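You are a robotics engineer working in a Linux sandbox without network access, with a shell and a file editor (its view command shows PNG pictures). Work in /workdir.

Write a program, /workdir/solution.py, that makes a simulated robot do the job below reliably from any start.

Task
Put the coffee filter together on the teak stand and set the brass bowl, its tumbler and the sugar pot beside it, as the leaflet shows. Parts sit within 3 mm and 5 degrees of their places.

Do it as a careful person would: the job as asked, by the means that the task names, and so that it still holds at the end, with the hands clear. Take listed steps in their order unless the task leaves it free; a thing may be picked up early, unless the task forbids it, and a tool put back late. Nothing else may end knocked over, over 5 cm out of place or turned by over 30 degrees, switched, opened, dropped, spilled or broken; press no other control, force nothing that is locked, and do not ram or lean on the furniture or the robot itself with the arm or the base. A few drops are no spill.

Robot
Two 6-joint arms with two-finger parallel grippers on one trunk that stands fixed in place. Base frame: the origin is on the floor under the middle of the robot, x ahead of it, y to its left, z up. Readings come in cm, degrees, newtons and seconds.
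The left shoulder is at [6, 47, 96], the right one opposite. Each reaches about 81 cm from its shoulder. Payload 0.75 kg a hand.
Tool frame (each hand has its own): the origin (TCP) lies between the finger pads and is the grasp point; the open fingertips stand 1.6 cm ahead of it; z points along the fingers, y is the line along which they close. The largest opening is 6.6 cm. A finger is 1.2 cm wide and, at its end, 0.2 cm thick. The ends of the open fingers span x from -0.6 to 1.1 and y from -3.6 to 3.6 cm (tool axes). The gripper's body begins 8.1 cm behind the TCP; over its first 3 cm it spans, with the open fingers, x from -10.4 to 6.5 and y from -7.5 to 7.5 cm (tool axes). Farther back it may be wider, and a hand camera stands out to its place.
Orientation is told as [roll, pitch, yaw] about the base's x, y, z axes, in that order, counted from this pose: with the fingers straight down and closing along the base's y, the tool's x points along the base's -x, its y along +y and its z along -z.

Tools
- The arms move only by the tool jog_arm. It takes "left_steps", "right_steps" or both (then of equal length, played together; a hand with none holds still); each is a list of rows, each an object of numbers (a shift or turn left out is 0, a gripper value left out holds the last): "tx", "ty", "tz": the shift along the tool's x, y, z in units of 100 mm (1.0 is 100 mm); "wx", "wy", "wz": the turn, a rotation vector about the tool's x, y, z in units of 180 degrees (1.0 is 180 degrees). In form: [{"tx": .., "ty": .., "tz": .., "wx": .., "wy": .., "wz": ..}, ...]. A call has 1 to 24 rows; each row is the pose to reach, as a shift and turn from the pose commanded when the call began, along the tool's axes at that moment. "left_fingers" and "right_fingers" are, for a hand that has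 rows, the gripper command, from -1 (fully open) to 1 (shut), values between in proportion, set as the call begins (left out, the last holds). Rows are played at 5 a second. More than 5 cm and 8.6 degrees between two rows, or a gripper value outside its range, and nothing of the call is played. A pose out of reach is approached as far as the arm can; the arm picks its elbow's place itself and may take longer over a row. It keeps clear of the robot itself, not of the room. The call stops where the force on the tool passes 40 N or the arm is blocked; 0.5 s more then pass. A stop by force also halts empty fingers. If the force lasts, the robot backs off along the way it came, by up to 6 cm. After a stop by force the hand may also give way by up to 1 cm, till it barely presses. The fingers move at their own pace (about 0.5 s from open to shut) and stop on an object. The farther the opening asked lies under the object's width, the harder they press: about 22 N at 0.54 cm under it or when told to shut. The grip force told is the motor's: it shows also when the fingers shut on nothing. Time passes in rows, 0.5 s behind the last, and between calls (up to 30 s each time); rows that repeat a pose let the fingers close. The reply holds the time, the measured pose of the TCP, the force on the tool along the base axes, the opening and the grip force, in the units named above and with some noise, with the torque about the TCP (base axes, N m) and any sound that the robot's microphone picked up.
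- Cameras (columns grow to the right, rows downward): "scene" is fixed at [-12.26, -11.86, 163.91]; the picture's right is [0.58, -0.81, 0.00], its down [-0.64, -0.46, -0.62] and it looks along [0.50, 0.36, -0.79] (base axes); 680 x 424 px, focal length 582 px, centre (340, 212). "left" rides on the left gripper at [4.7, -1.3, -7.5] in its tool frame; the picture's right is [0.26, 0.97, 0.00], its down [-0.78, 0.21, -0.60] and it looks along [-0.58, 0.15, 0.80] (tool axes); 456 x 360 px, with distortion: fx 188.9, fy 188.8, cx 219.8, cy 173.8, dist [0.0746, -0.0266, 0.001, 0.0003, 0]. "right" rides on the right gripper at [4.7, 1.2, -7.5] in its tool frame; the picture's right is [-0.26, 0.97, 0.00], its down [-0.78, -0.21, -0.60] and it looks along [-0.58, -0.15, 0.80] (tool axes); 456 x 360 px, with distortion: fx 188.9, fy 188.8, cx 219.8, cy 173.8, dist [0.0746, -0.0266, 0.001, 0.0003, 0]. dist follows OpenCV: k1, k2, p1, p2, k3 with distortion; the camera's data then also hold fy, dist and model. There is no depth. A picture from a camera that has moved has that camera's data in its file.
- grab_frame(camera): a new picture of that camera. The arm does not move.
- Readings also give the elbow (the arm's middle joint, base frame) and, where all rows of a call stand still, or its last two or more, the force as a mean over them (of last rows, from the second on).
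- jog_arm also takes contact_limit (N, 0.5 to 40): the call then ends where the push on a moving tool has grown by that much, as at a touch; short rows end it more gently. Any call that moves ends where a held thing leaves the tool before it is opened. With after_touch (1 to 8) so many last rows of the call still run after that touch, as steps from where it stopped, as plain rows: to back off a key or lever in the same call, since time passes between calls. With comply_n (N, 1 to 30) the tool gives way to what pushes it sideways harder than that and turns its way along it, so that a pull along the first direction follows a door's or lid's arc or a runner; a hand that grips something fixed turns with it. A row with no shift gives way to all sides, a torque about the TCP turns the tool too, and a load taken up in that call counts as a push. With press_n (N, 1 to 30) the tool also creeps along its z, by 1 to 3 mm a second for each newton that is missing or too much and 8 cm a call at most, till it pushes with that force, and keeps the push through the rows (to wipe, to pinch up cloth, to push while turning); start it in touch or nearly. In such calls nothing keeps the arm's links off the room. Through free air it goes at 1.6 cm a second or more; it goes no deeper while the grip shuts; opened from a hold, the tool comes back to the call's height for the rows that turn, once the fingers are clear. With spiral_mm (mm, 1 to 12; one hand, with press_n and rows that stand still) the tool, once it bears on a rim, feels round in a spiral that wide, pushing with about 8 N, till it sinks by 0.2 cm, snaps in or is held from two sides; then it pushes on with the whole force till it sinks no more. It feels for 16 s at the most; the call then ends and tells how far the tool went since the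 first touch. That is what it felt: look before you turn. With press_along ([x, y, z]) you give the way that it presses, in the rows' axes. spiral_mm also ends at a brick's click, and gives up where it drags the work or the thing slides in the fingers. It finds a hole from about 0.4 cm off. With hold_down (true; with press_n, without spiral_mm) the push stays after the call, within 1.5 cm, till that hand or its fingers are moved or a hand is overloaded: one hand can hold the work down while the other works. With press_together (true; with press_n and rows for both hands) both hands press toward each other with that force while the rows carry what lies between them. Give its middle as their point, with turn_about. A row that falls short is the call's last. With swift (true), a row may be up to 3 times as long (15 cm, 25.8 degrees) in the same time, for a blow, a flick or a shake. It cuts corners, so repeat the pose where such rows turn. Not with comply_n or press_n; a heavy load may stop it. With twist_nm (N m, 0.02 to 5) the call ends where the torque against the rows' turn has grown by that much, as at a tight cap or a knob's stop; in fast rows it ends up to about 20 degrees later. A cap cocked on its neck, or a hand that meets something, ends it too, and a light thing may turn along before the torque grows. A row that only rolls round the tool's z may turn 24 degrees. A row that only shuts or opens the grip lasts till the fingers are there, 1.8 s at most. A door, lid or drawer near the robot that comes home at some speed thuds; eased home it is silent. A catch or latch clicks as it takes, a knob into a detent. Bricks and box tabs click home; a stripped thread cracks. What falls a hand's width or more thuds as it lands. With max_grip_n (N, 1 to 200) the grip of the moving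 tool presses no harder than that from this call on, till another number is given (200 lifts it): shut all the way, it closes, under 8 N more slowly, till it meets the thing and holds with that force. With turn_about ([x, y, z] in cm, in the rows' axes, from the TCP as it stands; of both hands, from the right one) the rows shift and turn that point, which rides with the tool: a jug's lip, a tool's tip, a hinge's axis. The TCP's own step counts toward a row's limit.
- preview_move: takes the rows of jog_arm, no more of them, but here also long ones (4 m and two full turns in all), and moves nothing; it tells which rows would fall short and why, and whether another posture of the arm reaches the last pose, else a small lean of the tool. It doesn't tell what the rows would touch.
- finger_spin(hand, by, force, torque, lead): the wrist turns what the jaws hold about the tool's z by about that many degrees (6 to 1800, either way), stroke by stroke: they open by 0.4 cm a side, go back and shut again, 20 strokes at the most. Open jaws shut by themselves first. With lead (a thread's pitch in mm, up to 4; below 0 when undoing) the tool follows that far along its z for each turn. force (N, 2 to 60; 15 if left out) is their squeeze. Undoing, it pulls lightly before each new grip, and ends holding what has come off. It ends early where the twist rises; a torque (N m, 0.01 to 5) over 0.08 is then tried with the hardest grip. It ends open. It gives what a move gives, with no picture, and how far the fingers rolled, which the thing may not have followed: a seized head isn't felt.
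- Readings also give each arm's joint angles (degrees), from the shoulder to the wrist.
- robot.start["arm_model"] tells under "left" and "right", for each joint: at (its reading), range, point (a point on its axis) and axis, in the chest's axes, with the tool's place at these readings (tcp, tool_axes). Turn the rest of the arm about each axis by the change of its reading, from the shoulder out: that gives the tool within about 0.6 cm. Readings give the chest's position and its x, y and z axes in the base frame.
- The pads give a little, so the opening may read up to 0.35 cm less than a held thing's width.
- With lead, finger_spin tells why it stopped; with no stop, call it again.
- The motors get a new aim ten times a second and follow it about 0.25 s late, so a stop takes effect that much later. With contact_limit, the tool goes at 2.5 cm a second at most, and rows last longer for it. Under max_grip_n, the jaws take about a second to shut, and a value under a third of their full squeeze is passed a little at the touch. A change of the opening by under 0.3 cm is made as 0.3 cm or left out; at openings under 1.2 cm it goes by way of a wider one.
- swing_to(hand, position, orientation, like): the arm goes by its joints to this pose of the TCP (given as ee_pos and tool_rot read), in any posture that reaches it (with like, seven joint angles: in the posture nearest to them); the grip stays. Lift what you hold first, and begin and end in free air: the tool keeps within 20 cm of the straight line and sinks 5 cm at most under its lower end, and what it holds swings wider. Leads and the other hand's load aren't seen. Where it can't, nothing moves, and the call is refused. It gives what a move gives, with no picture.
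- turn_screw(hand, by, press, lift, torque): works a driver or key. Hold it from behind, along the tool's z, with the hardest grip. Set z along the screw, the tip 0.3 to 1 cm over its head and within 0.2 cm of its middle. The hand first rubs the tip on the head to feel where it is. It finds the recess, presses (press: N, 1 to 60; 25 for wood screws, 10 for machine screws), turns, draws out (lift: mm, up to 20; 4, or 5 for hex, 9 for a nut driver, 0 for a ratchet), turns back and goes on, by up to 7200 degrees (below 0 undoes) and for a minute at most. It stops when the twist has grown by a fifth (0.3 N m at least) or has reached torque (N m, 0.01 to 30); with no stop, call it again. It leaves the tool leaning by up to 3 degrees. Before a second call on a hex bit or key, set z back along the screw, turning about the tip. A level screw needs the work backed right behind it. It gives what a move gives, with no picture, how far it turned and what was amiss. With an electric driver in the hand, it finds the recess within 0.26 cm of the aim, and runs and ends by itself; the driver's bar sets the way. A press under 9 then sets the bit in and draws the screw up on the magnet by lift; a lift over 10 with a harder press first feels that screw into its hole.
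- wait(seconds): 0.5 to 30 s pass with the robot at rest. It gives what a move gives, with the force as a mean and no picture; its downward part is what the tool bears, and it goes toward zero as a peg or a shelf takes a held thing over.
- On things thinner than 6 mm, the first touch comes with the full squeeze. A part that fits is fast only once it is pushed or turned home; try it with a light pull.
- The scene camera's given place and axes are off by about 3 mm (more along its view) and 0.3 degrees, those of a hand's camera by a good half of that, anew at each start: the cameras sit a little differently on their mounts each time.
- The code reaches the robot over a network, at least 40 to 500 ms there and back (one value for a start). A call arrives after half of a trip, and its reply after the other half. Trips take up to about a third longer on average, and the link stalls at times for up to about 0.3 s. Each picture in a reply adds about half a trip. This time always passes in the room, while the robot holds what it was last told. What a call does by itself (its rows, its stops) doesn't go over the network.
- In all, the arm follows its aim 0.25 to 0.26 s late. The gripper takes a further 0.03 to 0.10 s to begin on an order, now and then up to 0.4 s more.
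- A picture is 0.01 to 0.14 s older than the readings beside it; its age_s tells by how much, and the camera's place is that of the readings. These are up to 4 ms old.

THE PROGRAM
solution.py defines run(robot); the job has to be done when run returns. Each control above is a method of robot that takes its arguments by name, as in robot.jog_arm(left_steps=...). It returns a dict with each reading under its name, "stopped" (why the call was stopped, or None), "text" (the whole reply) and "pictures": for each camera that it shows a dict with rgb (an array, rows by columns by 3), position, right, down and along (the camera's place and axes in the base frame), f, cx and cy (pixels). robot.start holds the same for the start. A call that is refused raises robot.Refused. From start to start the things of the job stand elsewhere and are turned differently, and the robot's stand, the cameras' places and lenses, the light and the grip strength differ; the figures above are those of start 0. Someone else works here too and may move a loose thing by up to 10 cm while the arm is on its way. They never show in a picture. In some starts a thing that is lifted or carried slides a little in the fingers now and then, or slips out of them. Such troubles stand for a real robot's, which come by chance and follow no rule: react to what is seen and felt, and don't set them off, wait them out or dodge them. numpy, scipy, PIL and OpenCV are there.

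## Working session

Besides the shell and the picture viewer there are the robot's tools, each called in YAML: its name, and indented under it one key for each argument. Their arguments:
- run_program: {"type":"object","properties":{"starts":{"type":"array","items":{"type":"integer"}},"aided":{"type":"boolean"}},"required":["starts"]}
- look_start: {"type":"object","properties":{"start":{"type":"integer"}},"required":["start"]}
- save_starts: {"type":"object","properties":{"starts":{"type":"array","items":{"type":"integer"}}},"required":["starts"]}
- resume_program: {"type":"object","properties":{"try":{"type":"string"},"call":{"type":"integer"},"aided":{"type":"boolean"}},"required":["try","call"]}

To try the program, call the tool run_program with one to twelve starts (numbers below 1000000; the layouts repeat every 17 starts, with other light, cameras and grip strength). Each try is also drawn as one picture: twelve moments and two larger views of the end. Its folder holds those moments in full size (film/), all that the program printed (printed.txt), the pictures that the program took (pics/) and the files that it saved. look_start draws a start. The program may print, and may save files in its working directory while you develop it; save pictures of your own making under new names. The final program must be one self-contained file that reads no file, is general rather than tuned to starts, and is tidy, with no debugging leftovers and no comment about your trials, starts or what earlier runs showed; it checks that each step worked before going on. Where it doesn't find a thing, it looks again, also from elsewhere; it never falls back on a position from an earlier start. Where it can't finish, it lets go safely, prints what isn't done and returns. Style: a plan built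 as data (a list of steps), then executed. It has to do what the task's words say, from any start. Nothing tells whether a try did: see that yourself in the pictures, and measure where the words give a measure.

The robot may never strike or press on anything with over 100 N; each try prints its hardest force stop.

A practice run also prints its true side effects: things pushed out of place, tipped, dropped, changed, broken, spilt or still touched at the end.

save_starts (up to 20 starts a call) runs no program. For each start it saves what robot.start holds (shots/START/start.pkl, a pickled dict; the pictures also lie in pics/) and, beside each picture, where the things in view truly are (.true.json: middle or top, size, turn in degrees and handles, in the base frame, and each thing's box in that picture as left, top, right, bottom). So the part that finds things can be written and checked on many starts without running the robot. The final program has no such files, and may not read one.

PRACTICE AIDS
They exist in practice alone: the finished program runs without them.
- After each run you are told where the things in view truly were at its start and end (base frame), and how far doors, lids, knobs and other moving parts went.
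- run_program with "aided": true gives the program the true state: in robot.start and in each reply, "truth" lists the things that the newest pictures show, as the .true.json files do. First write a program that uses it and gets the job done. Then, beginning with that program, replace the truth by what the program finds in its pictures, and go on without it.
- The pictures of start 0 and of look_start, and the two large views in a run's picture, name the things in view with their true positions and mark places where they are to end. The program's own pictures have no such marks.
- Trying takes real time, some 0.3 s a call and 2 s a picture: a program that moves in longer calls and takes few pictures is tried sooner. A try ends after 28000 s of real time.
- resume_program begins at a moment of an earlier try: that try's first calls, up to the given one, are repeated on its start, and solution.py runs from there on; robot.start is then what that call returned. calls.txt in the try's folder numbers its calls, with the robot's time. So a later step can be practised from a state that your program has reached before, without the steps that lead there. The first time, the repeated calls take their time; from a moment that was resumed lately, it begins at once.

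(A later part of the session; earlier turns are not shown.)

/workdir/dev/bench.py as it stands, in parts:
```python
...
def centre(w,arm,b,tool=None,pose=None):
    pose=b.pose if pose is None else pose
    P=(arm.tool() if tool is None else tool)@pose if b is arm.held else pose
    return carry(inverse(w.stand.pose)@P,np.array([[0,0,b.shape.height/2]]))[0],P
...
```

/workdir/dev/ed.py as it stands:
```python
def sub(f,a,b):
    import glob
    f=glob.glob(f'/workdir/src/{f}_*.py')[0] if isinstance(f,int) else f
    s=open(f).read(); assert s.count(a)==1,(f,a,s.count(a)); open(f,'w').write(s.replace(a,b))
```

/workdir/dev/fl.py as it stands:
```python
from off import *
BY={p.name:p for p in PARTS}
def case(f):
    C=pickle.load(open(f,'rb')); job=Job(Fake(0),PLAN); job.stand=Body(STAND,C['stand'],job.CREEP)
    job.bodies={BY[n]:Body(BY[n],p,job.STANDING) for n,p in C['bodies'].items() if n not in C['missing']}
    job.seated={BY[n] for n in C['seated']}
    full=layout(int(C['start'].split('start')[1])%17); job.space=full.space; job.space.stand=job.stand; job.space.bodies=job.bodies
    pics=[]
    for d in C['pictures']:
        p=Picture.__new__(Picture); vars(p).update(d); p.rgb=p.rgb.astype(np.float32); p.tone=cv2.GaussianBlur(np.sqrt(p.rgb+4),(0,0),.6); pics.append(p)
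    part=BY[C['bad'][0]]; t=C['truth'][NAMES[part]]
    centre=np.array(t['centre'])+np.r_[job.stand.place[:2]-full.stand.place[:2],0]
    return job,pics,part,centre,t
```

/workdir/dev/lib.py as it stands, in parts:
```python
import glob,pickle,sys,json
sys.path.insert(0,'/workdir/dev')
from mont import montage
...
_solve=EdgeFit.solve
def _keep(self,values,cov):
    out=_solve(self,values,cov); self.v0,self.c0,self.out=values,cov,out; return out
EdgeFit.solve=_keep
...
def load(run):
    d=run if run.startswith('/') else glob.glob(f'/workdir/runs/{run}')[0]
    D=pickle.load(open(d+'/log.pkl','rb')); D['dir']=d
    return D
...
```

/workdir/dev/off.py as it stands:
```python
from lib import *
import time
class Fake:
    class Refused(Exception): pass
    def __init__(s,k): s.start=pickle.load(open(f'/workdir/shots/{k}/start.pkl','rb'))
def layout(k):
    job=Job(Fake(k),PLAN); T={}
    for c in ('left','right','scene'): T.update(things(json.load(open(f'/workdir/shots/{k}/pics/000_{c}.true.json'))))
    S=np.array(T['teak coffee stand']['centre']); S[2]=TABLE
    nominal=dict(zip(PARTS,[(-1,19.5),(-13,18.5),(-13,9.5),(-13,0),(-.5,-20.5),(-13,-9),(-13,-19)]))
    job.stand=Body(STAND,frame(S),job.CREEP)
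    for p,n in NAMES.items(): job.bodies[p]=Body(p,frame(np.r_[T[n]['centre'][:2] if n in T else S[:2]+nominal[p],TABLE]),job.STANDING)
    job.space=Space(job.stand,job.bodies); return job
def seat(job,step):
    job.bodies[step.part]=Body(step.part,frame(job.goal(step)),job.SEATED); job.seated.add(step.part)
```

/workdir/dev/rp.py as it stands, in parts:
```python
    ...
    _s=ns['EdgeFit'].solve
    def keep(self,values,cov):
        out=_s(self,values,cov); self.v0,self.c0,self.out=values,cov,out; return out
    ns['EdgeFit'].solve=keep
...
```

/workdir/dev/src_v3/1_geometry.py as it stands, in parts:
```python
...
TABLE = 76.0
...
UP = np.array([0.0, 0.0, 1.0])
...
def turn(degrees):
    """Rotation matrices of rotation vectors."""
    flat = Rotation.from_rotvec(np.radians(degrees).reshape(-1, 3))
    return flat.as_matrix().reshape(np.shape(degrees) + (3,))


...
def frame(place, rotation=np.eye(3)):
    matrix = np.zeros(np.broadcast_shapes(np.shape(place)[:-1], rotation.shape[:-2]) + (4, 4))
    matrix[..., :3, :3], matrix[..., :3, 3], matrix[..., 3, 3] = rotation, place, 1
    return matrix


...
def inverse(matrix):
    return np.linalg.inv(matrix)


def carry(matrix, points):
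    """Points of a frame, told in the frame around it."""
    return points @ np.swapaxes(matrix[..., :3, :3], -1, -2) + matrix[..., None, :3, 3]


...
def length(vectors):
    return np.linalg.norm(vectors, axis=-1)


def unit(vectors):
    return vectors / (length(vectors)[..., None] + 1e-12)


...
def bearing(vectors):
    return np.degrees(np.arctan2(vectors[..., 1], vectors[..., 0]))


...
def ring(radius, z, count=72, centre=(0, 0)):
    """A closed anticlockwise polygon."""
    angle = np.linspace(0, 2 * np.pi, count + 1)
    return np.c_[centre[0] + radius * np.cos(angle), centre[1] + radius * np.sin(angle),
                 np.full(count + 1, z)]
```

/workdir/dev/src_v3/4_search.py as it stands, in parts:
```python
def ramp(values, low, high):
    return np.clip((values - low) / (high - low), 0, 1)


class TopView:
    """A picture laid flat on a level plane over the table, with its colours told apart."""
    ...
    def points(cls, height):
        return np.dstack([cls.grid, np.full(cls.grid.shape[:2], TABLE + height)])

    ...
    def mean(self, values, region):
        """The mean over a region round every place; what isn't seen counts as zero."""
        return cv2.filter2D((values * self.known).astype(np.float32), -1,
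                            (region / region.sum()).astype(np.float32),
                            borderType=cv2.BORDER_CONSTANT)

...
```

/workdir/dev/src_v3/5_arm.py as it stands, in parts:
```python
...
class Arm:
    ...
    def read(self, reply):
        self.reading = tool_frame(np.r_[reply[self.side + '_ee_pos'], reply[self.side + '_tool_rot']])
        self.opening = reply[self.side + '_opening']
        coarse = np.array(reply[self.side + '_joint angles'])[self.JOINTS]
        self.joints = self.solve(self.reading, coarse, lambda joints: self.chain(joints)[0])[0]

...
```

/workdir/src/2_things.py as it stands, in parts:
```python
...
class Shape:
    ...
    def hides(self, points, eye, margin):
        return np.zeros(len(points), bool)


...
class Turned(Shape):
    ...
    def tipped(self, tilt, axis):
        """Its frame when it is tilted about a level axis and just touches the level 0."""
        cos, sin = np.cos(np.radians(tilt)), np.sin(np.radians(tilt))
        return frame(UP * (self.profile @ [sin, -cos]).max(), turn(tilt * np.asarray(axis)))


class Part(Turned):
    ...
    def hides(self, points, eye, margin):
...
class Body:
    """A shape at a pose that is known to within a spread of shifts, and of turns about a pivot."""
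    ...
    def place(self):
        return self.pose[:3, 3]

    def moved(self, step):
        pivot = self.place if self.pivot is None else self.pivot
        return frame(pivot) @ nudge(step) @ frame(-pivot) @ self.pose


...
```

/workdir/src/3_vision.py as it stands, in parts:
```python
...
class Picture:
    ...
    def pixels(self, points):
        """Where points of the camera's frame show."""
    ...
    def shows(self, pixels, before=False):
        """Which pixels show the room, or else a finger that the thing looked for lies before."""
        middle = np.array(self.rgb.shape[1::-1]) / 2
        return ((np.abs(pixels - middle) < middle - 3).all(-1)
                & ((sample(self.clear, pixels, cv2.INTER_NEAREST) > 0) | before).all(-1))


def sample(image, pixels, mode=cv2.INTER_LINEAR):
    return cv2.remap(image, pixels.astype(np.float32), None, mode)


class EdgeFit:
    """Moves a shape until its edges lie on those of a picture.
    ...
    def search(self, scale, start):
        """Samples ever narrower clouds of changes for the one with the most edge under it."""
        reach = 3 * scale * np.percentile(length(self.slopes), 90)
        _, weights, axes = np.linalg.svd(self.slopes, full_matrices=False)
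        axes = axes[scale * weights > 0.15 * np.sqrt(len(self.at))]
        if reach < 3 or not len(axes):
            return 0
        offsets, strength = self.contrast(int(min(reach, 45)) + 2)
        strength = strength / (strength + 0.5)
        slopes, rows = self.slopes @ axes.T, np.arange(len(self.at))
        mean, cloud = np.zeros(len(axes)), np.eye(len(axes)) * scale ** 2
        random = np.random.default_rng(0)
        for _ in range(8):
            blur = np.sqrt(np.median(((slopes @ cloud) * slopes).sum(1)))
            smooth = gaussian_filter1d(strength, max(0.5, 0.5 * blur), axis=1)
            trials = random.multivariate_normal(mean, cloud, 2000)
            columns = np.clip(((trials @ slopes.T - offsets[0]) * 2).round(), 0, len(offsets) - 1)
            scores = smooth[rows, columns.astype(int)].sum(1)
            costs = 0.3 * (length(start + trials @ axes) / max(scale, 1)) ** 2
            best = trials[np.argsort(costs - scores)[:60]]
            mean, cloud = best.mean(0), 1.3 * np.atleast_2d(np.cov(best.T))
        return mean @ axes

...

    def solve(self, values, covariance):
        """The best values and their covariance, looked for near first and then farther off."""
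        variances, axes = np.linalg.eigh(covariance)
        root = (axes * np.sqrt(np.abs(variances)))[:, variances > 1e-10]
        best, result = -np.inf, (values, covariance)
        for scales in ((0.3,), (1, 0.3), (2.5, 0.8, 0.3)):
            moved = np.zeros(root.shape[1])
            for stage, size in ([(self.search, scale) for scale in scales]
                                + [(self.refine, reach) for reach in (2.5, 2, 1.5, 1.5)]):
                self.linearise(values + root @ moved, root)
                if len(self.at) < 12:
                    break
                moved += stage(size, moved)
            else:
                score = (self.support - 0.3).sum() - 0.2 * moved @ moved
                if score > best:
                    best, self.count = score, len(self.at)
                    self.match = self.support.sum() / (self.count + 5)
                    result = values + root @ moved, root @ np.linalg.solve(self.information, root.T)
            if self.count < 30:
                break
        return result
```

View /workdir/pics/crop.png

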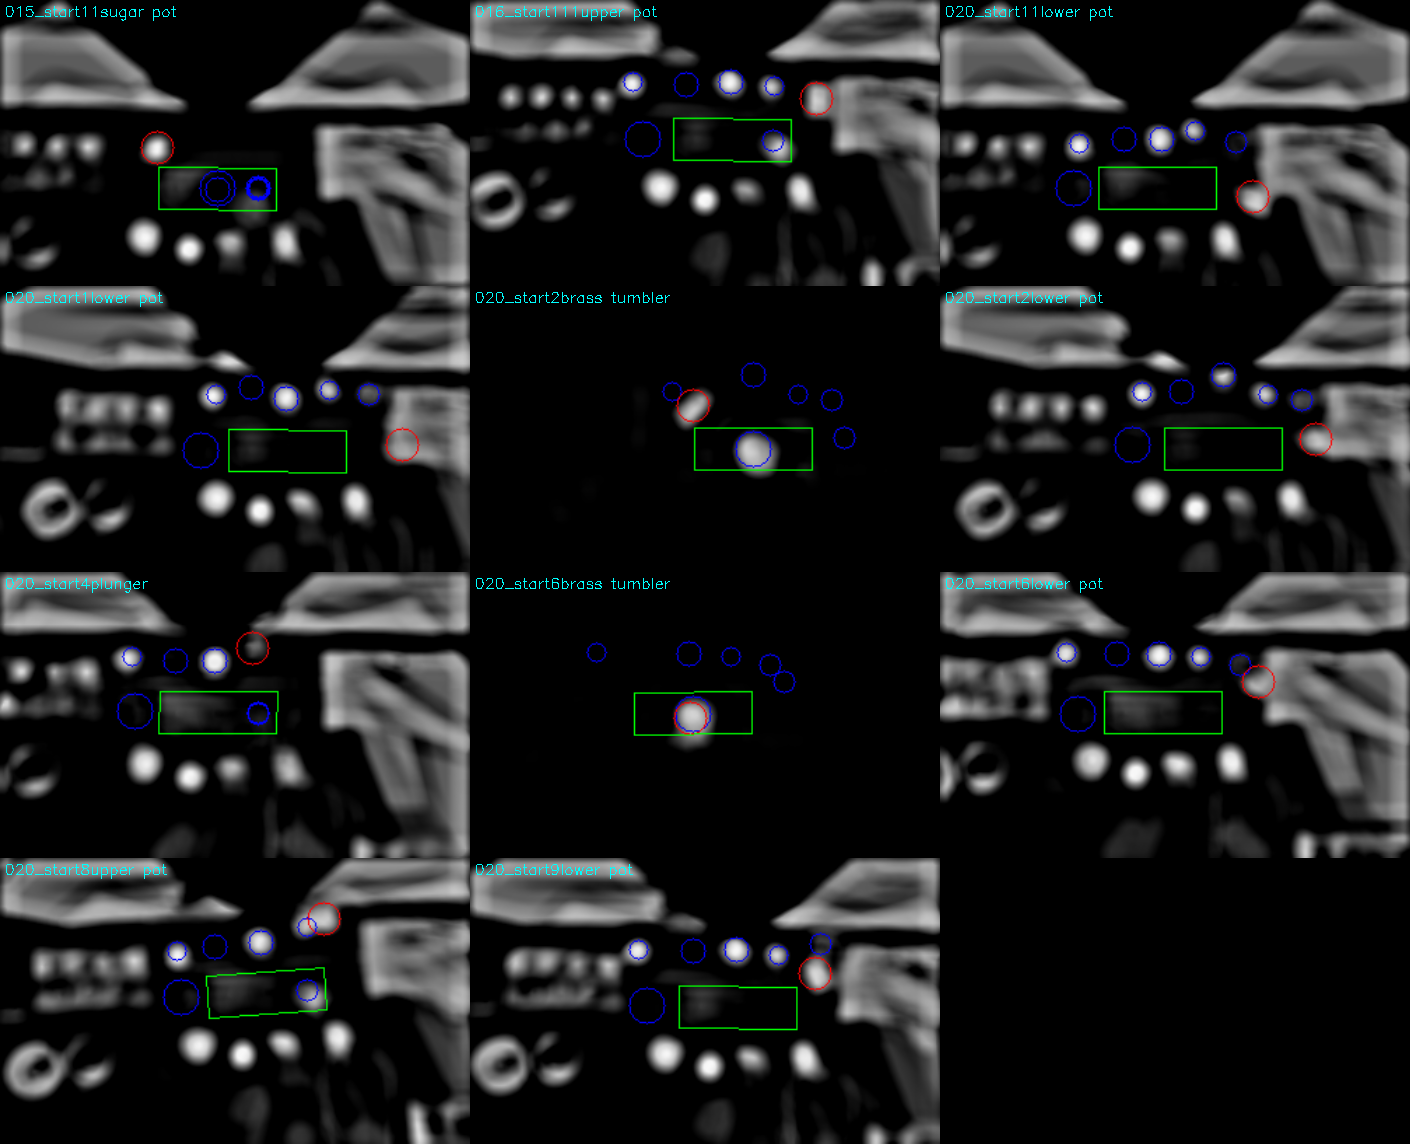

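```bash
cd /workdir/dev && export OMP_NUM_THREADS=1 OPENBLAS_NUM_THREADS=1 && cat > /tmp/e.py <<'EOF'
import sys; sys.path.insert(0,'/workdir/dev')
from ed import sub
a=open('/workdir/src/3_vision.py').read()
a=a.replace('len(self.at)','len(self.slopes)')
open('/workdir/src/3_vision.py','w').write(a)
sub(3,'''    def solve(self, values, covariance):''','''    def solve(self, values, covariance, rounds=((0.3,), (1, 0.3), (2.5, 0.8, 0.3))):''')
sub(3,'''for scales in ((0.3,), (1, 0.3), (2.5, 0.8, 0.3)):''','''for scales in rounds:''')
sub(3,'''def ramp(values''','''class JointFit(EdgeFit):
    """Fits a body to several pictures at once."""

    def __init__(self, pictures, body, others):
        super().__init__(None, body.shape, body.moved)
        rooms = [inverse(picture.pose) for picture in pictures]
        self.fits = [EdgeFit(picture, body.shape, lambda steps, room=room: room @ body.moved(steps),
                             [(other.shape, room @ other.pose) for other in others])
                     for picture, room in zip(pictures, rooms)]

    def linearise(self, values, root):
        for fit in self.fits:
            fit.linearise(values, root)
        self.slopes = np.vstack([fit.slopes for fit in self.fits])

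    def contrast(self, reach):
        offsets, strengths = zip(*(fit.contrast(reach) for fit in self.fits if len(fit.slopes)))
        return offsets[0], np.vstack(strengths)


def ramp(values''')
sub('/workdir/dev/lib.py','''def _keep(self,values,cov):
    out=_solve(self,values,cov);''','''def _keep(self,values,cov,*a):
    out=_solve(self,values,cov,*a);''')
sub('/workdir/dev/rp.py','''    def keep(self,values,cov):
        out=_s(self,values,cov);''','''    def keep(self,values,cov,*a):
        out=_s(self,values,cov,*a);''')
EOF
python /tmp/e.py && cat > q1.py <<'EOF'
from fl import *
seen=set()
def lying(sh,xy,heading,level=0,spread=(1,1,.15,1,1,10)):
    t=sh.tipped(sh.tilt,[0,1,0]); c=carry(t,np.array([[0,0,sh.height/2]]))[0]
    pose=frame(np.r_[xy,TABLE+level],turn(UP*heading))@frame(-c*[1,1,0])@t
    return Body(sh,pose,spread,np.r_[xy,TABLE+level+c[2]])
for f in sorted(glob.glob('fallen/*'))[int(sys.argv[1])::2]:
    key=f.rsplit('_',1)[0]; job,pics,part,centre,t=case(f)
    if (key,part) in seen or t['tilt']<50: continue
    seen.add((key,part)); sh=part.toppled; h=lying(sh,[0,0],0).pivot[2]-TABLE
    sc=0; share=0
    for p in pics:
        v=TopView(p,h); d=np.hypot(*v.offsets(6.5)); c=v.colours[sh.colour]
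        sc=sc+v.mean(c,d<2)-.6*v.mean(c,(d>4.5)&(d<6)); share=share+v.mean(1,d<2)
    m=sc/np.maximum(share+.1,1)
    x,y,_=np.moveaxis(carry(inverse(job.stand.pose),TopView.points(0)),-1,0)
    m[(x<-20)|(x>8)|(y<-26)|(y>28)]=-1
    for b in job.bodies.values(): m[length(TopView.grid-b.place[:2])<b.shape.radius+1.5]=-1
    print(key,part.name)
    for k in range(6):
        cell=np.unravel_index(m.argmax(),m.shape); xy=TopView.grid[cell]; val=m[cell]
        if val<.1: break
        m[length(TopView.grid-xy)<4]=-1; res=[]; t0=time.time()
        for hd in range(0,360,30):
            b=lying(sh,xy,hd); near=[o for o in job.bodies.values() if length(o.place[:2]-xy)<15]
            fit=JointFit(pics,b,near); st,_=fit.solve(np.zeros(6),np.diag(b.spread)**2,((1,.3),))
            P=b.moved(st); res.append((fit.match,fit.count,bearing(P[:3,2]),length(carry(P,np.array([[0,0,sh.height/2]]))[0]-centre)))
        res.sort(reverse=True)
        print(f'  blob {val:.2f} off {length(xy-centre[:2]):4.1f} t{time.time()-t0:.0f}',' | '.join('%.2f/%d h%.0f e%.1f'%r for r in res[:4]))
EOF
(python q1.py 1 > /tmp/a.txt &) ; python q1.py 0; sleep 20; cat /tmp/a.txt
```

```text
Traceback (most recent call last):
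  File "/tmp/e.py", line 8, in <module>
    sub(3,'''def ramp(values''','''class JointFit(EdgeFit):
    ~~~^^^^^^^^^^^^^^^^^^^^^^^^^^^^^^^^^^^^^^^^^^^^^^^^^^^^
  File "/workdir/dev/ed.py", line 4, in sub
    s=open(f).read(); assert s.count(a)==1,(f,a,s.count(a)); open(f,'w').write(s.replace(a,b))
                             ^^^^^^^^^^^^^
AssertionError: ('/workdir/src/3_vision.py', 'def ramp(values', 0)
python3.13: can't open file '/workdir/dev/q1.py': [Errno 2] No such file or directory
python3.13: can't open file '/workdir/dev/q1.py': [Errno 2] No such file or directory
```

```bash
cd /workdir/dev && export OMP_NUM_THREADS=1 OPENBLAS_NUM_THREADS=1 && cat > /tmp/e.py <<'EOF'
import sys; sys.path.insert(0,'/workdir/dev')
from ed import sub
open('/workdir/src/3_vision.py','a').write('''class JointFit(EdgeFit):
    """Fits a body to several pictures at once."""

    def __init__(self, pictures, body, others):
        super().__init__(None, body.shape, body.moved)
        rooms = [inverse(picture.pose) for picture in pictures]
        self.fits = [EdgeFit(picture, body.shape, lambda steps, room=room: room @ body.moved(steps),
                             [(other.shape, room @ other.pose) for other in others])
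                     for picture, room in zip(pictures, rooms)]

    def linearise(self, values, root):
        for fit in self.fits:
            fit.linearise(values, root)
        self.slopes = np.vstack([fit.slopes for fit in self.fits])

    def contrast(self, reach):
        offsets, strengths = zip(*(fit.contrast(reach) for fit in self.fits if len(fit.slopes)))
        return offsets[0], np.vstack(strengths)


''')
sub('/workdir/dev/lib.py','''def _keep(self,values,cov):
    out=_solve(self,values,cov);''','''def _keep(self,values,cov,*a):
    out=_solve(self,values,cov,*a);''')
sub('/workdir/dev/rp.py','''    def keep(self,values,cov):
        out=_s(self,values,cov);''','''    def keep(self,values,cov,*a):
        out=_s(self,values,cov,*a);''')
EOF
python /tmp/e.py; cat > q1.py <<'EOF'
from fl import *
seen=set()
def lying(sh,xy,heading,level=0,spread=(1,1,.15,1,1,10)):
    t=sh.tipped(sh.tilt,[0,1,0]); c=carry(t,np.array([[0,0,sh.height/2]]))[0]
    pose=frame(np.r_[xy,TABLE+level],turn(UP*heading))@frame(-c*[1,1,0])@t
    return Body(sh,pose,spread,np.r_[xy,TABLE+level+c[2]])
fs={}
for f in sorted(glob.glob('fallen/*')): fs.setdefault((f.rsplit('_',1)[0],pickle.load(open(f,'rb'))['bad'][0]),f)
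for f in list(fs.values())[int(sys.argv[1])::2]:
    key=f.rsplit('_',1)[0]; job,pics,part,centre,t=case(f)
    if (key,part) in seen or t['tilt']<50: continue
    seen.add((key,part)); sh=part.toppled; h=lying(sh,[0,0],0).pivot[2]-TABLE
    sc=0; share=0
    for p in pics:
        v=TopView(p,h); d=np.hypot(*v.offsets(6.5)); c=v.colours[sh.colour]
        sc=sc+v.mean(c,d<2)-.6*v.mean(c,(d>4.5)&(d<6)); share=share+v.mean(1,d<2)
    m=sc/np.maximum(share+.1,1)
    x,y,_=np.moveaxis(carry(inverse(job.stand.pose),TopView.points(0)),-1,0)
    m[(x<-20)|(x>8)|(y<-26)|(y>28)]=-1
    for b in job.bodies.values(): m[length(TopView.grid-b.place[:2])<b.shape.radius+1.5]=-1
    print(key,part.name)
    for k in range(6):
        cell=np.unravel_index(m.argmax(),m.shape); xy=TopView.grid[cell]; val=m[cell]
        if val<.1: break
        m[length(TopView.grid-xy)<4]=-1; res=[]; t0=time.time()
        for hd in range(0,360,30):
            b=lying(sh,xy,hd); near=[o for o in job.bodies.values() if length(o.place[:2]-xy)<15]
            fit=JointFit(pics,b,near); st,_=fit.solve(np.zeros(6),np.diag(b.spread)**2,((1,.3),))
            P=b.moved(st); res.append((fit.match,fit.count,bearing(P[:3,2]),length(carry(P,np.array([[0,0,sh.height/2]]))[0]-centre)))
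        res.sort(reverse=True)
        print(f'  blob {val:.2f} off {length(xy-centre[:2]):4.1f} t{time.time()-t0:.0f}',' | '.join('%.2f/%d h%.0f e%.1f'%r for r in res[:4]))
EOF
python q1.py 1 > /tmp/a.txt 2>&1 & python q1.py 0; wait; cat /tmp/a.txt
```

```text
fallen/015_start11 sugar pot
  blob 0.96 off  0.2 t2 0.61/530 h178 e0.2 | 0.61/532 h-1 e0.2 | 0.61/530 h178 e0.2 | 0.61/530 h178 e0.2
  blob 0.74 off 40.8 t2 0.48/361 h-1 e42.1 | 0.47/361 h179 e42.1 | 0.46/361 h179 e42.0 | 0.36/363 h-0 e41.1
  blob 0.73 off 41.8 t2 0.35/404 h-91 e42.8 | 0.35/404 h-92 e42.8 | 0.35/406 h-89 e42.7 | 0.34/404 h89 e42.8
  blob 0.65 off 40.6 t2 0.39/429 h179 e41.9 | 0.39/429 h-1 e41.9 | 0.33/440 h180 e41.8 | 0.33/440 h-1 e41.8
  blob 0.62 off 40.9 t2 0.30/464 h0 e42.2 | 0.30/465 h0 e42.2 | 0.29/464 h-180 e42.2 | 0.29/464 h-179 e42.2
  blob 0.54 off 10.2 t1 0.41/149 h1 e11.8 | 0.40/149 h-179 e11.8 | 0.32/144 h22 e12.4 | 0.30/145 h-160 e12.4
fallen/020_start11 lower pot
  blob 0.83 off  1.9 t2 0.67/539 h-110 e0.3 | 0.67/539 h-110 e0.3 | 0.67/539 h70 e0.3 | 0.66/539 h70 e0.3
  blob 0.69 off 16.0 t2 0.39/402 h-0 e15.2 | 0.39/402 h180 e15.2 | 0.38/374 h180 e15.4 | 0.37/373 h-0 e15.4
  blob 0.64 off  9.0 t2 0.32/422 h-0 e9.5 | 0.32/422 h180 e9.5 | 0.31/391 h-179 e11.0 | 0.30/391 h1 e11.0
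  blob 0.57 off  5.3 t2 0.30/451 h91 e6.3 | 0.28/510 h73 e4.4 | 0.28/453 h-87 e6.3 | 0.28/511 h-107 e4.3
  blob 0.54 off 42.5 t1 0.25/320 h93 e42.9 | 0.24/318 h-87 e42.9 | 0.24/289 h-179 e40.7 | 0.23/300 h-13 e42.3
  blob 0.46 off 23.7 t1 0.24/337 h89 e21.9 | 0.24/337 h-177 e22.1 | 0.22/339 h-94 e21.8 | 0.22/350 h104 e21.5
fallen/020_start2 brass tumbler
  blob 0.78 off  1.4 t3 0.59/931 h-49 e0.1 | 0.34/1006 h-31 e0.9 | 0.33/841 h108 e1.1 | 0.33/824 h102 e0.9
  blob 0.59 off  2.8 t4 0.59/932 h-49 e0.1 | 0.59/932 h-49 e0.1 | 0.32/776 h157 e0.9 | 0.32/928 h-2 e1.1
  blob 0.36 off 23.3 t2 0.39/434 h-162 e23.1 | 0.36/430 h-155 e23.6 | 0.34/489 h-110 e23.8 | 0.33/496 h-136 e24.3
  blob 0.25 off  5.4 t3 0.59/931 h-49 e0.1 | 0.34/720 h122 e6.2 | 0.34/720 h122 e6.2 | 0.33/731 h-5 e7.6
  blob 0.17 off 23.6 t2 0.36/503 h-121 e24.5 | 0.31/719 h162 e21.4 | 0.31/817 h3 e20.9 | 0.30/559 h134 e21.1
  blob 0.15 off 20.8 t2 0.42/456 h167 e20.9 | 0.42/456 h167 e20.9 | 0.42/439 h177 e21.7 | 0.32/640 h-30 e22.5
fallen/020_start4 plunger
  blob 0.77 off 18.7 t2 0.29/517 h-38 e17.7 | 0.26/460 h18 e17.1 | 0.26/510 h-173 e17.9 | 0.25/484 h-2 e16.5
  blob 0.77 off 25.6 t2 0.43/473 h-173 e24.3 | 0.40/473 h-173 e24.4 | 0.39/463 h-161 e24.7 | 0.35/325 h13 e27.0
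  blob 0.69 off 19.7 t2 0.29/515 h-27 e18.4 | 0.27/574 h-172 e17.8 | 0.26/520 h-26 e17.1 | 0.25/374 h83 e20.6
  blob 0.61 off 21.7 t2 0.32/525 h134 e17.9 | 0.27/505 h-177 e19.6 | 0.26/495 h121 e18.3 | 0.25/505 h-84 e19.6
  blob 0.49 off 16.2 t1 0.28/228 h68 e16.1 | 0.27/253 h-2 e16.6 | 0.27/335 h137 e18.2 | 0.26/244 h58 e17.1
  blob 0.45 off 12.4 t1 0.27/251 h93 e12.2 | 0.25/239 h59 e13.4 | 0.23/294 h-52 e12.6 | 0.23/269 h-2 e12.6
fallen/020_start6 lower pot
  blob 0.74 off  8.9 t2 0.32/381 h93 e8.8 | 0.31/399 h92 e9.4 | 0.31/399 h-88 e9.3 | 0.30/404 h97 e10.2
  blob 0.71 off  1.3 t2 0.58/378 h-33 e0.1 | 0.58/378 h-33 e0.1 | 0.58/376 h147 e0.1 | 0.58/378 h-33 e0.1
  blob 0.69 off  7.2 t2 0.36/328 h-180 e7.1 | 0.36/328 h-180 e7.1 | 0.36/327 h-1 e7.1 | 0.35/328 h-0 e7.1
  blob 0.58 off  3.7 t1 0.30/319 h-102 e4.1 | 0.29/329 h74 e4.3 | 0.28/290 h-104 e3.6 | 0.28/282 h161 e2.9
  blob 0.53 off 15.0 t1 0.25/256 h-37 e14.7 | 0.25/255 h143 e14.8 | 0.24/237 h56 e14.3 | 0.23/238 h-123 e14.2
  blob 0.52 off 41.0 t1 0.31/222 h-8 e42.7 | 0.31/222 h172 e42.7 | 0.29/224 h23 e40.3 | 0.29/210 h132 e44.2
fallen/020_start9 lower pot
  blob 0.85 off  0.4 t2 0.61/563 h-155 e0.3 | 0.61/563 h-155 e0.3 | 0.61/563 h-155 e0.3 | 0.61/559 h25 e0.3
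  blob 0.76 off 11.8 t2 0.34/433 h-1 e12.1 | 0.34/436 h179 e12.1 | 0.33/431 h-91 e12.5 | 0.31/412 h90 e13.2
  blob 0.62 off  9.9 t2 0.30/356 h-0 e9.9 | 0.30/312 h-3 e13.4 | 0.30/307 h177 e13.4 | 0.29/356 h-0 e9.9
  blob 0.57 off  7.7 t2 0.36/402 h-3 e9.0 | 0.36/400 h177 e9.0 | 0.35/402 h-3 e9.0 | 0.33/392 h175 e9.0
  blob 0.53 off  9.3 t2 0.33/436 h-1 e12.3 | 0.30/422 h-1 e11.7 | 0.29/421 h179 e11.7 | 0.28/447 h178 e13.1
  blob 0.49 off 39.0 t2 0.39/384 h-96 e39.0 | 0.37/387 h84 e39.0 | 0.37/394 h78 e38.6 | 0.37/449 h-179 e39.4
fallen/016_start111 upper pot
  blob 0.82 off  0.6 t3 0.61/804 h-1 e0.3 | 0.61/804 h-1 e0.3 | 0.46/733 h178 e0.3 | 0.46/736 h178 e0.3
  blob 0.75 off 12.3 t2 0.35/570 h179 e12.6 | 0.34/572 h179 e12.6 | 0.33/572 h179 e12.8 | 0.31/493 h-90 e13.1
  blob 0.63 off  6.8 t3 0.27/562 h-90 e9.0 | 0.25/618 h-133 e3.5 | 0.25/539 h180 e8.8 | 0.24/595 h-69 e6.8
  blob 0.56 off  9.0 t3 0.34/567 h179 e12.5 | 0.34/567 h179 e12.5 | 0.27/723 h-1 e12.1 | 0.25/715 h3 e11.6
  blob 0.53 off  6.2 t3 0.30/690 h-4 e6.2 | 0.29/658 h-95 e1.9 | 0.24/648 h-35 e2.8 | 0.24/787 h143 e2.3
  blob 0.52 off 16.2 t2 0.35/393 h-91 e14.7 | 0.31/360 h109 e14.4 | 0.30/393 h-15 e18.9 | 0.29/356 h174 e18.0
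fallen/020_start1 lower pot
  blob 0.66 off  1.7 t2 0.64/530 h95 e0.1 | 0.64/530 h95 e0.1 | 0.64/530 h-85 e0.1 | 0.63/530 h-85 e0.1
  blob 0.64 off  6.7 t2 0.33/386 h179 e8.0 | 0.33/388 h-1 e7.9 | 0.31/371 h-8 e8.1 | 0.30/372 h171 e8.0
  blob 0.63 off 12.0 t2 0.28/385 h90 e14.0 | 0.28/373 h-0 e11.2 | 0.27/373 h180 e11.2 | 0.27/337 h-164 e14.4
  blob 0.56 off  2.9 t2 0.64/530 h95 e0.1 | 0.64/530 h-85 e0.1 | 0.64/530 h95 e0.1 | 0.64/530 h-85 e0.1
  blob 0.54 off 44.6 t1 0.31/203 h152 e43.7 | 0.31/192 h-26 e43.7 | 0.27/155 h8 e44.3 | 0.27/174 h87 e44.5
  blob 0.46 off 45.5 t2 0.41/414 h-12 e44.9 | 0.39/415 h173 e44.7 | 0.37/456 h-29 e44.0 | 0.36/455 h-30 e44.0
fallen/020_start2 lower pot
  blob 0.77 off  0.9 t2 0.52/594 h91 e0.2 | 0.52/593 h91 e0.2 | 0.52/594 h91 e0.2 | 0.51/593 h-89 e0.2
  blob 0.66 off 12.1 t2 0.39/386 h180 e11.9 | 0.38/386 h-0 e11.9 | 0.30/394 h-7 e14.7 | 0.30/400 h90 e11.6
  blob 0.64 off  4.9 t2 0.28/477 h-90 e5.9 | 0.28/477 h90 e5.9 | 0.27/458 h-57 e7.7 | 0.27/455 h-57 e7.7
  blob 0.63 off 39.5 t1 0.32/226 h-118 e39.8 | 0.31/242 h-156 e40.1 | 0.30/239 h23 e40.1 | 0.30/189 h-81 e37.3
  blob 0.62 off  8.4 t2 0.33/368 h-1 e9.0 | 0.33/368 h179 e9.0 | 0.33/368 h179 e9.0 | 0.32/372 h0 e9.2
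  blob 0.45 off  4.3 t2 0.29/588 h-179 e1.5 | 0.28/581 h11 e0.3 | 0.28/560 h-160 e2.2 | 0.28/558 h-157 e2.3
fallen/020_start8 upper pot
  blob 0.80 off  0.6 t2 0.64/451 h-139 e1.5 | 0.64/451 h-139 e1.5 | 0.64/451 h-139 e1.5 | 0.46/416 h43 e1.7
  blob 0.72 off 19.2 t3 0.37/617 h-176 e21.3 | 0.36/615 h-176 e21.0 | 0.36/616 h-176 e21.0 | 0.30/555 h-86 e21.4
  blob 0.69 off 11.5 t2 0.32/644 h3 e13.4 | 0.31/496 h-175 e12.0 | 0.29/477 h-176 e12.5 | 0.27/558 h-86 e14.1
  blob 0.63 off 14.1 t3 0.33/684 h2 e14.6 | 0.30/642 h-180 e15.0 | 0.30/642 h180 e14.3 | 0.29/743 h8 e14.8
  blob 0.58 off 22.3 t2 0.23/500 h175 e22.0 | 0.23/383 h-9 e22.2 | 0.22/426 h-27 e21.9 | 0.22/407 h145 e22.3
  blob 0.52 off 20.6 t2 0.32/287 h92 e18.6 | 0.32/576 h-74 e18.4 | 0.30/331 h103 e18.5 | 0.28/494 h-87 e18.6
```

```bash
cd /workdir/dev && export OMP_NUM_THREADS=1 OPENBLAS_NUM_THREADS=1 && cat > q2.py <<'EOF'
exec(open('q1.py').read().split('fs={}')[0])
fs=sorted(glob.glob('fallen/*'))
for f in fs[int(sys.argv[1])::2]:
    job,pics,part,centre,t=case(f)
    if t['tilt']<50: continue
    sh=part.toppled; res=[]
    for hd in range(0,360,30):
        b=lying(sh,centre[:2],hd); near=[o for o in job.bodies.values() if length(o.place-centre)<15]
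        fit=JointFit(pics,b,near); st,_=fit.solve(np.zeros(6),np.diag(b.spread)**2,((1,.3),))
        res.append((fit.match,fit.count,b.moved(st)))
    m,c,P=max(res,key=lambda r:r[0]); out=[]
    for p in pics:
        eye=carry(inverse(P),p.pose[None,:3,3])[0]
        for z,sg in ((0,-1),(sh.height,1)):
            pts=ring(.5*sh.radius,z,8)[:-1]; facing=sg*unit(eye-[0,0,z])[2]
            seen=carry(inverse(p.pose)@P,pts); px=p.pixels(seen)[None]; ok=p.shows(px)[0]
            for o in near: ok&=~o.shape.hides(carry(inverse(o.pose)@P,pts),carry(inverse(o.pose),p.pose[None,:3,3])[0],.2)
            if facing>.15 and ok.sum()>4:
                r,g,bl=np.median(sample(p.rgb,px)[0][ok],0); out.append(f"{'top' if sg>0 else 'foot'} c{facing:.1f} w{(r-bl)/(max(r,bl)+3):.2f} r-g{(r-g)/(r+3):.2f} g{g:.0f}")
    print(f[7:-4],part.name,'%.2f/%d h%.0f'%(m,c,bearing(P[:3,2])),np.round(sorted([r[0] for r in res])[::-1][:5],2),'\n    ',' | '.join(out))
EOF
python q2.py 1 > /tmp/a.txt 2>&1 & python q2.py 0; wait; cat /tmp/a.txt
```

```text
015_start11_216 sugar pot 0.61/530 h178 [0.61 0.61 0.61 0.61 0.61] 
     top c0.2 w0.14 r-g0.07 g78 | top c0.4 w0.17 r-g0.08 g77 | top c0.3 w0.09 r-g0.03 g89
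015_start11_266 sugar pot 0.58/523 h178 [0.58 0.58 0.58 0.57 0.57] 
     top c0.2 w0.14 r-g0.07 g81 | top c0.4 w0.17 r-g0.09 g76 | top c0.3 w0.09 r-g0.03 g81
015_start11_316 sugar pot 0.58/523 h178 [0.58 0.58 0.57 0.57 0.56] 
     top c0.2 w0.10 r-g0.05 g83 | top c0.4 w0.17 r-g0.09 g81 | top c0.3 w0.06 r-g0.03 g79
016_start111_137 upper pot 0.60/812 h-2 [0.6  0.6  0.46 0.46 0.3 ] 
     foot c0.3 w0.14 r-g0.11 g50
016_start111_199 upper pot 0.60/793 h-2 [0.6  0.59 0.44 0.44 0.32] 
     foot c0.2 w0.14 r-g0.11 g54
020_start11_112 lower pot 0.68/539 h-110 [0.68 0.67 0.67 0.67 0.38] 
     top c0.7 w0.36 r-g0.29 g53 | top c0.3 w0.24 r-g0.22 g47 | top c0.5 w0.25 r-g0.22 g53 | top c0.2 w0.05 r-g0.07 g60
020_start11_81 lower pot 0.66/541 h-110 [0.66 0.66 0.66 0.65 0.38] 
     top c0.7 w0.38 r-g0.31 g50 | top c0.3 w0.12 r-g0.13 g63 | top c0.5 w0.29 r-g0.25 g58 | top c0.2 w0.10 r-g0.11 g56
020_start1_51 lower pot 0.63/503 h-85 [0.63 0.63 0.63 0.63 0.63] 
     top c0.6 w0.18 r-g0.16 g47 | top c0.3 w0.11 r-g0.14 g70 | top c0.6 w0.26 r-g0.23 g63 | top c0.2 w0.06 r-g0.09 g65 | top c0.2 w0.12 r-g0.12 g73
020_start2_189 brass tumbler 0.59/931 h-49 [0.59 0.59 0.33 0.33 0.33] 
     foot c0.3 w0.88 r-g0.49 g23 | foot c0.2 w0.85 r-g0.47 g33
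020_start4_136 plunger 0.56/452 h-68 [0.56 0.56 0.56 0.55 0.32] 
     foot c0.4 w0.30 r-g0.24 g42 | foot c0.6 w0.28 r-g0.21 g45
020_start4_200 plunger 0.56/459 h-69 [0.56 0.56 0.55 0.55 0.32] 
     foot c0.4 w0.27 r-g0.22 g41 | foot c0.6 w0.23 r-g0.17 g50
020_start6_49 lower pot 0.58/378 h-33 [0.58 0.58 0.58 0.58 0.57] 
     
020_start9_111 lower pot 0.62/563 h-155 [0.62 0.61 0.61 0.61 0.6 ] 
     top c0.6 w-0.27 r-g-0.16 g44 | top c0.3 w-0.21 r-g-0.14 g57 | top c0.4 w-0.27 r-g-0.20 g51
015_start11_241 sugar pot 0.60/530 h178 [0.6  0.6  0.59 0.59 0.59] 
     top c0.2 w0.14 r-g0.08 g87 | top c0.4 w0.17 r-g0.09 g75 | top c0.3 w0.10 r-g0.05 g81
015_start11_291 sugar pot 0.58/526 h178 [0.58 0.58 0.58 0.58 0.57] 
     top c0.2 w0.12 r-g0.06 g88 | top c0.4 w0.16 r-g0.09 g79 | top c0.3 w0.09 r-g0.05 g82
016_start111_106 upper pot 0.61/804 h-1 [0.61 0.6  0.46 0.45 0.38] 
     foot c0.3 w0.16 r-g0.14 g50
016_start111_168 upper pot 0.60/801 h-2 [0.6  0.6  0.46 0.45 0.3 ] 
     foot c0.3 w0.13 r-g0.12 g49
016_start111_230 upper pot 0.59/789 h-2 [0.59 0.45 0.44 0.3  0.28] 
     foot c0.3 w0.15 r-g0.14 g46
020_start11_50 lower pot 0.67/545 h71 [0.67 0.67 0.66 0.66 0.5 ] 
     foot c0.7 w0.38 r-g0.30 g50 | foot c0.3 w0.19 r-g0.19 g54 | foot c0.5 w0.16 r-g0.17 g61 | foot c0.2 w0.09 r-g0.08 g59
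020_start1_117 lower pot 0.64/530 h95 [0.64 0.64 0.64 0.64 0.64] 
     foot c0.5 w0.19 r-g0.19 g41 | foot c0.3 w0.17 r-g0.18 g60 | foot c0.6 w0.29 r-g0.25 g58 | foot c0.2 w0.04 r-g0.06 g76 | foot c0.2 w0.12 r-g0.13 g72
020_start1_84 lower pot 0.64/519 h95 [0.64 0.64 0.64 0.63 0.63] 
     foot c0.6 w0.16 r-g0.16 g43 | foot c0.3 w0.15 r-g0.16 g64 | foot c0.6 w0.30 r-g0.27 g63 | foot c0.2 w0.04 r-g0.08 g65 | foot c0.2 w0.09 r-g0.11 g72
020_start2_49 lower pot 0.52/594 h91 [0.52 0.51 0.51 0.51 0.51] 
     foot c0.6 w0.28 r-g0.27 g43 | foot c0.5 w0.21 r-g0.19 g43 | foot c0.2 w0.13 r-g0.12 g74 | foot c0.5 w0.34 r-g0.28 g69
020_start4_168 plunger 0.59/460 h-72 [0.59 0.58 0.58 0.58 0.31] 
     foot c0.4 w0.28 r-g0.22 g41 | foot c0.6 w0.21 r-g0.15 g48
020_start8_80 upper pot 0.64/450 h-139 [0.64 0.64 0.64 0.45 0.43] 
     
020_start9_81 lower pot 0.62/569 h-155 [0.62 0.62 0.61 0.6  0.6 ] 
     top c0.6 w-0.26 r-g-0.19 g44 | top c0.3 w-0.22 r-g-0.12 g47 | top c0.4 w-0.28 r-g-0.20 g53
```

```bash
cd /workdir/dev && head -8 ../runs/020_start11/notes.txt; grep -n -A12 "^26[0-9]" ../runs/020_start0/notes.txt | head -20; grep -B8 -A14 "does not sit" ../runs/020_start0/notes.txt; python - <<'EOF'
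from off import *
j=layout(0); print(j.arms[0].limits.T, j.arms[0].shoulder)
EOF
```

```text
17 survey 4 []
17 grasp lower pot 2.45 left 1.6 [ 55.48  21.53  80.74   0.   -30.    52.51]
20 sight lower pot teak  0.00/0 lower 0.65/147 [55.64 21.09 76.  ] 0.0 0.39
22 sight lower pot teak  0.00/0 lower 0.74/159 [55.65 21.09 76.  ] 0.0 0.01
26 at grasp 0.09
29 load lower 0.66/176 teak  0.00/0 [55.56 20.95 75.99] 0.33 [3.39 0.01 5.21] 5.61
31 SETBACK the left arm was stopped: stopped in row 14 (left hand): the held thing left the tool; the commanded pose is now the measured one
35 inspect lower pot True -0.0017556818
96:263 inspect brass bowl True 0.72081226
97:263     teak  0.76/204 brass 0.63/204
98:263 SETBACK no grasp serves for the brass bowl
99:265 inspect brass bowl True 0.72805953
100:265     teak  0.74/204 brass 0.63/204
101:265 SETBACK no grasp serves for the brass bowl
102:267 inspect brass bowl True 0.7327602
103:267     teak  0.75/206 brass 0.63/204
104:267 SETBACK no grasp serves for the brass bowl
152 load plung 0.67/67 teak  0.62/19 [41.21 23.55 77.82] 0.81 [ 1.08 -0.03  3.68] 1.24
155 load plung 0.74/68 teak  0.75/210 upper 0.78/65 [50.62 26.34 92.7 ] 0.7 [ 1.15 -0.05  3.63] 1.24
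157 load plung 0.77/68 teak  0.74/205 upper 0.79/60 [50.97 26.7  89.51] 0.24 [ 1.14 -0.04  3.66] 1.24
167 load plung 0.76/29 teak  0.68/198 upper 0.56/50 [51.01 26.61 85.05] 1.12 [ 1.09 -0.02  3.65] 1.24
167 seat 0.08 [0. 0. 0.]
167    off [ 0.   -0.08  0.05] 1.12
170 sight plunger teak  0.74/232 plung 0.46/51 [50.66 26.67 85.35] 2.78 0.46
170    off [-0.37 -0.01  0.35] 2.78
170 SETBACK the plunger does not sit right
172 inspect plunger True 0.9940169
172     teak  0.79/242 plung 0.75/89
172 grasp plunger 0.44 left 1.1 [ 51.    26.4   89.23   0.   -15.   -14.48]
174 sight plunger teak  0.71/155 plung 0.63/53 [50.84 26.59 85.24] 2.11 0.09
176 sight plunger teak  0.65/172 plung 0.51/53 [50.74 26.61 85.25] 2.45 0.1
176    off [-0.27 -0.07  0.25] 2.45
176 grasp lid 0.5 left 0.5 [ 39.32  17.68  79.33   0.   -15.   -41.35]
178 sight lid teak  0.74/245 lid 0.80/115 [39.55 17.85 76.  ] 0.0 0.28
180 sight lid teak  0.68/215 lid 0.84/113 [39.55 17.84 76.  ] 0.0 0.02
186 at grasp 0.03
189 load lid 0.81/85 teak  0.71/50 [39.69 17.7  77.93] 0.53 [ 0.89 -0.02  3.29] 1.63
194 SETBACK the lid has slipped out
198 inspect lid True 0.41986352
200 review teak  0.78/239 plung 0.70/89
[[-175. -104.    2. -175. -105. -175.]
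 [ 175.   70.  178.  175.  126.  175.]] [ 5.99 47.01 96.02]
```

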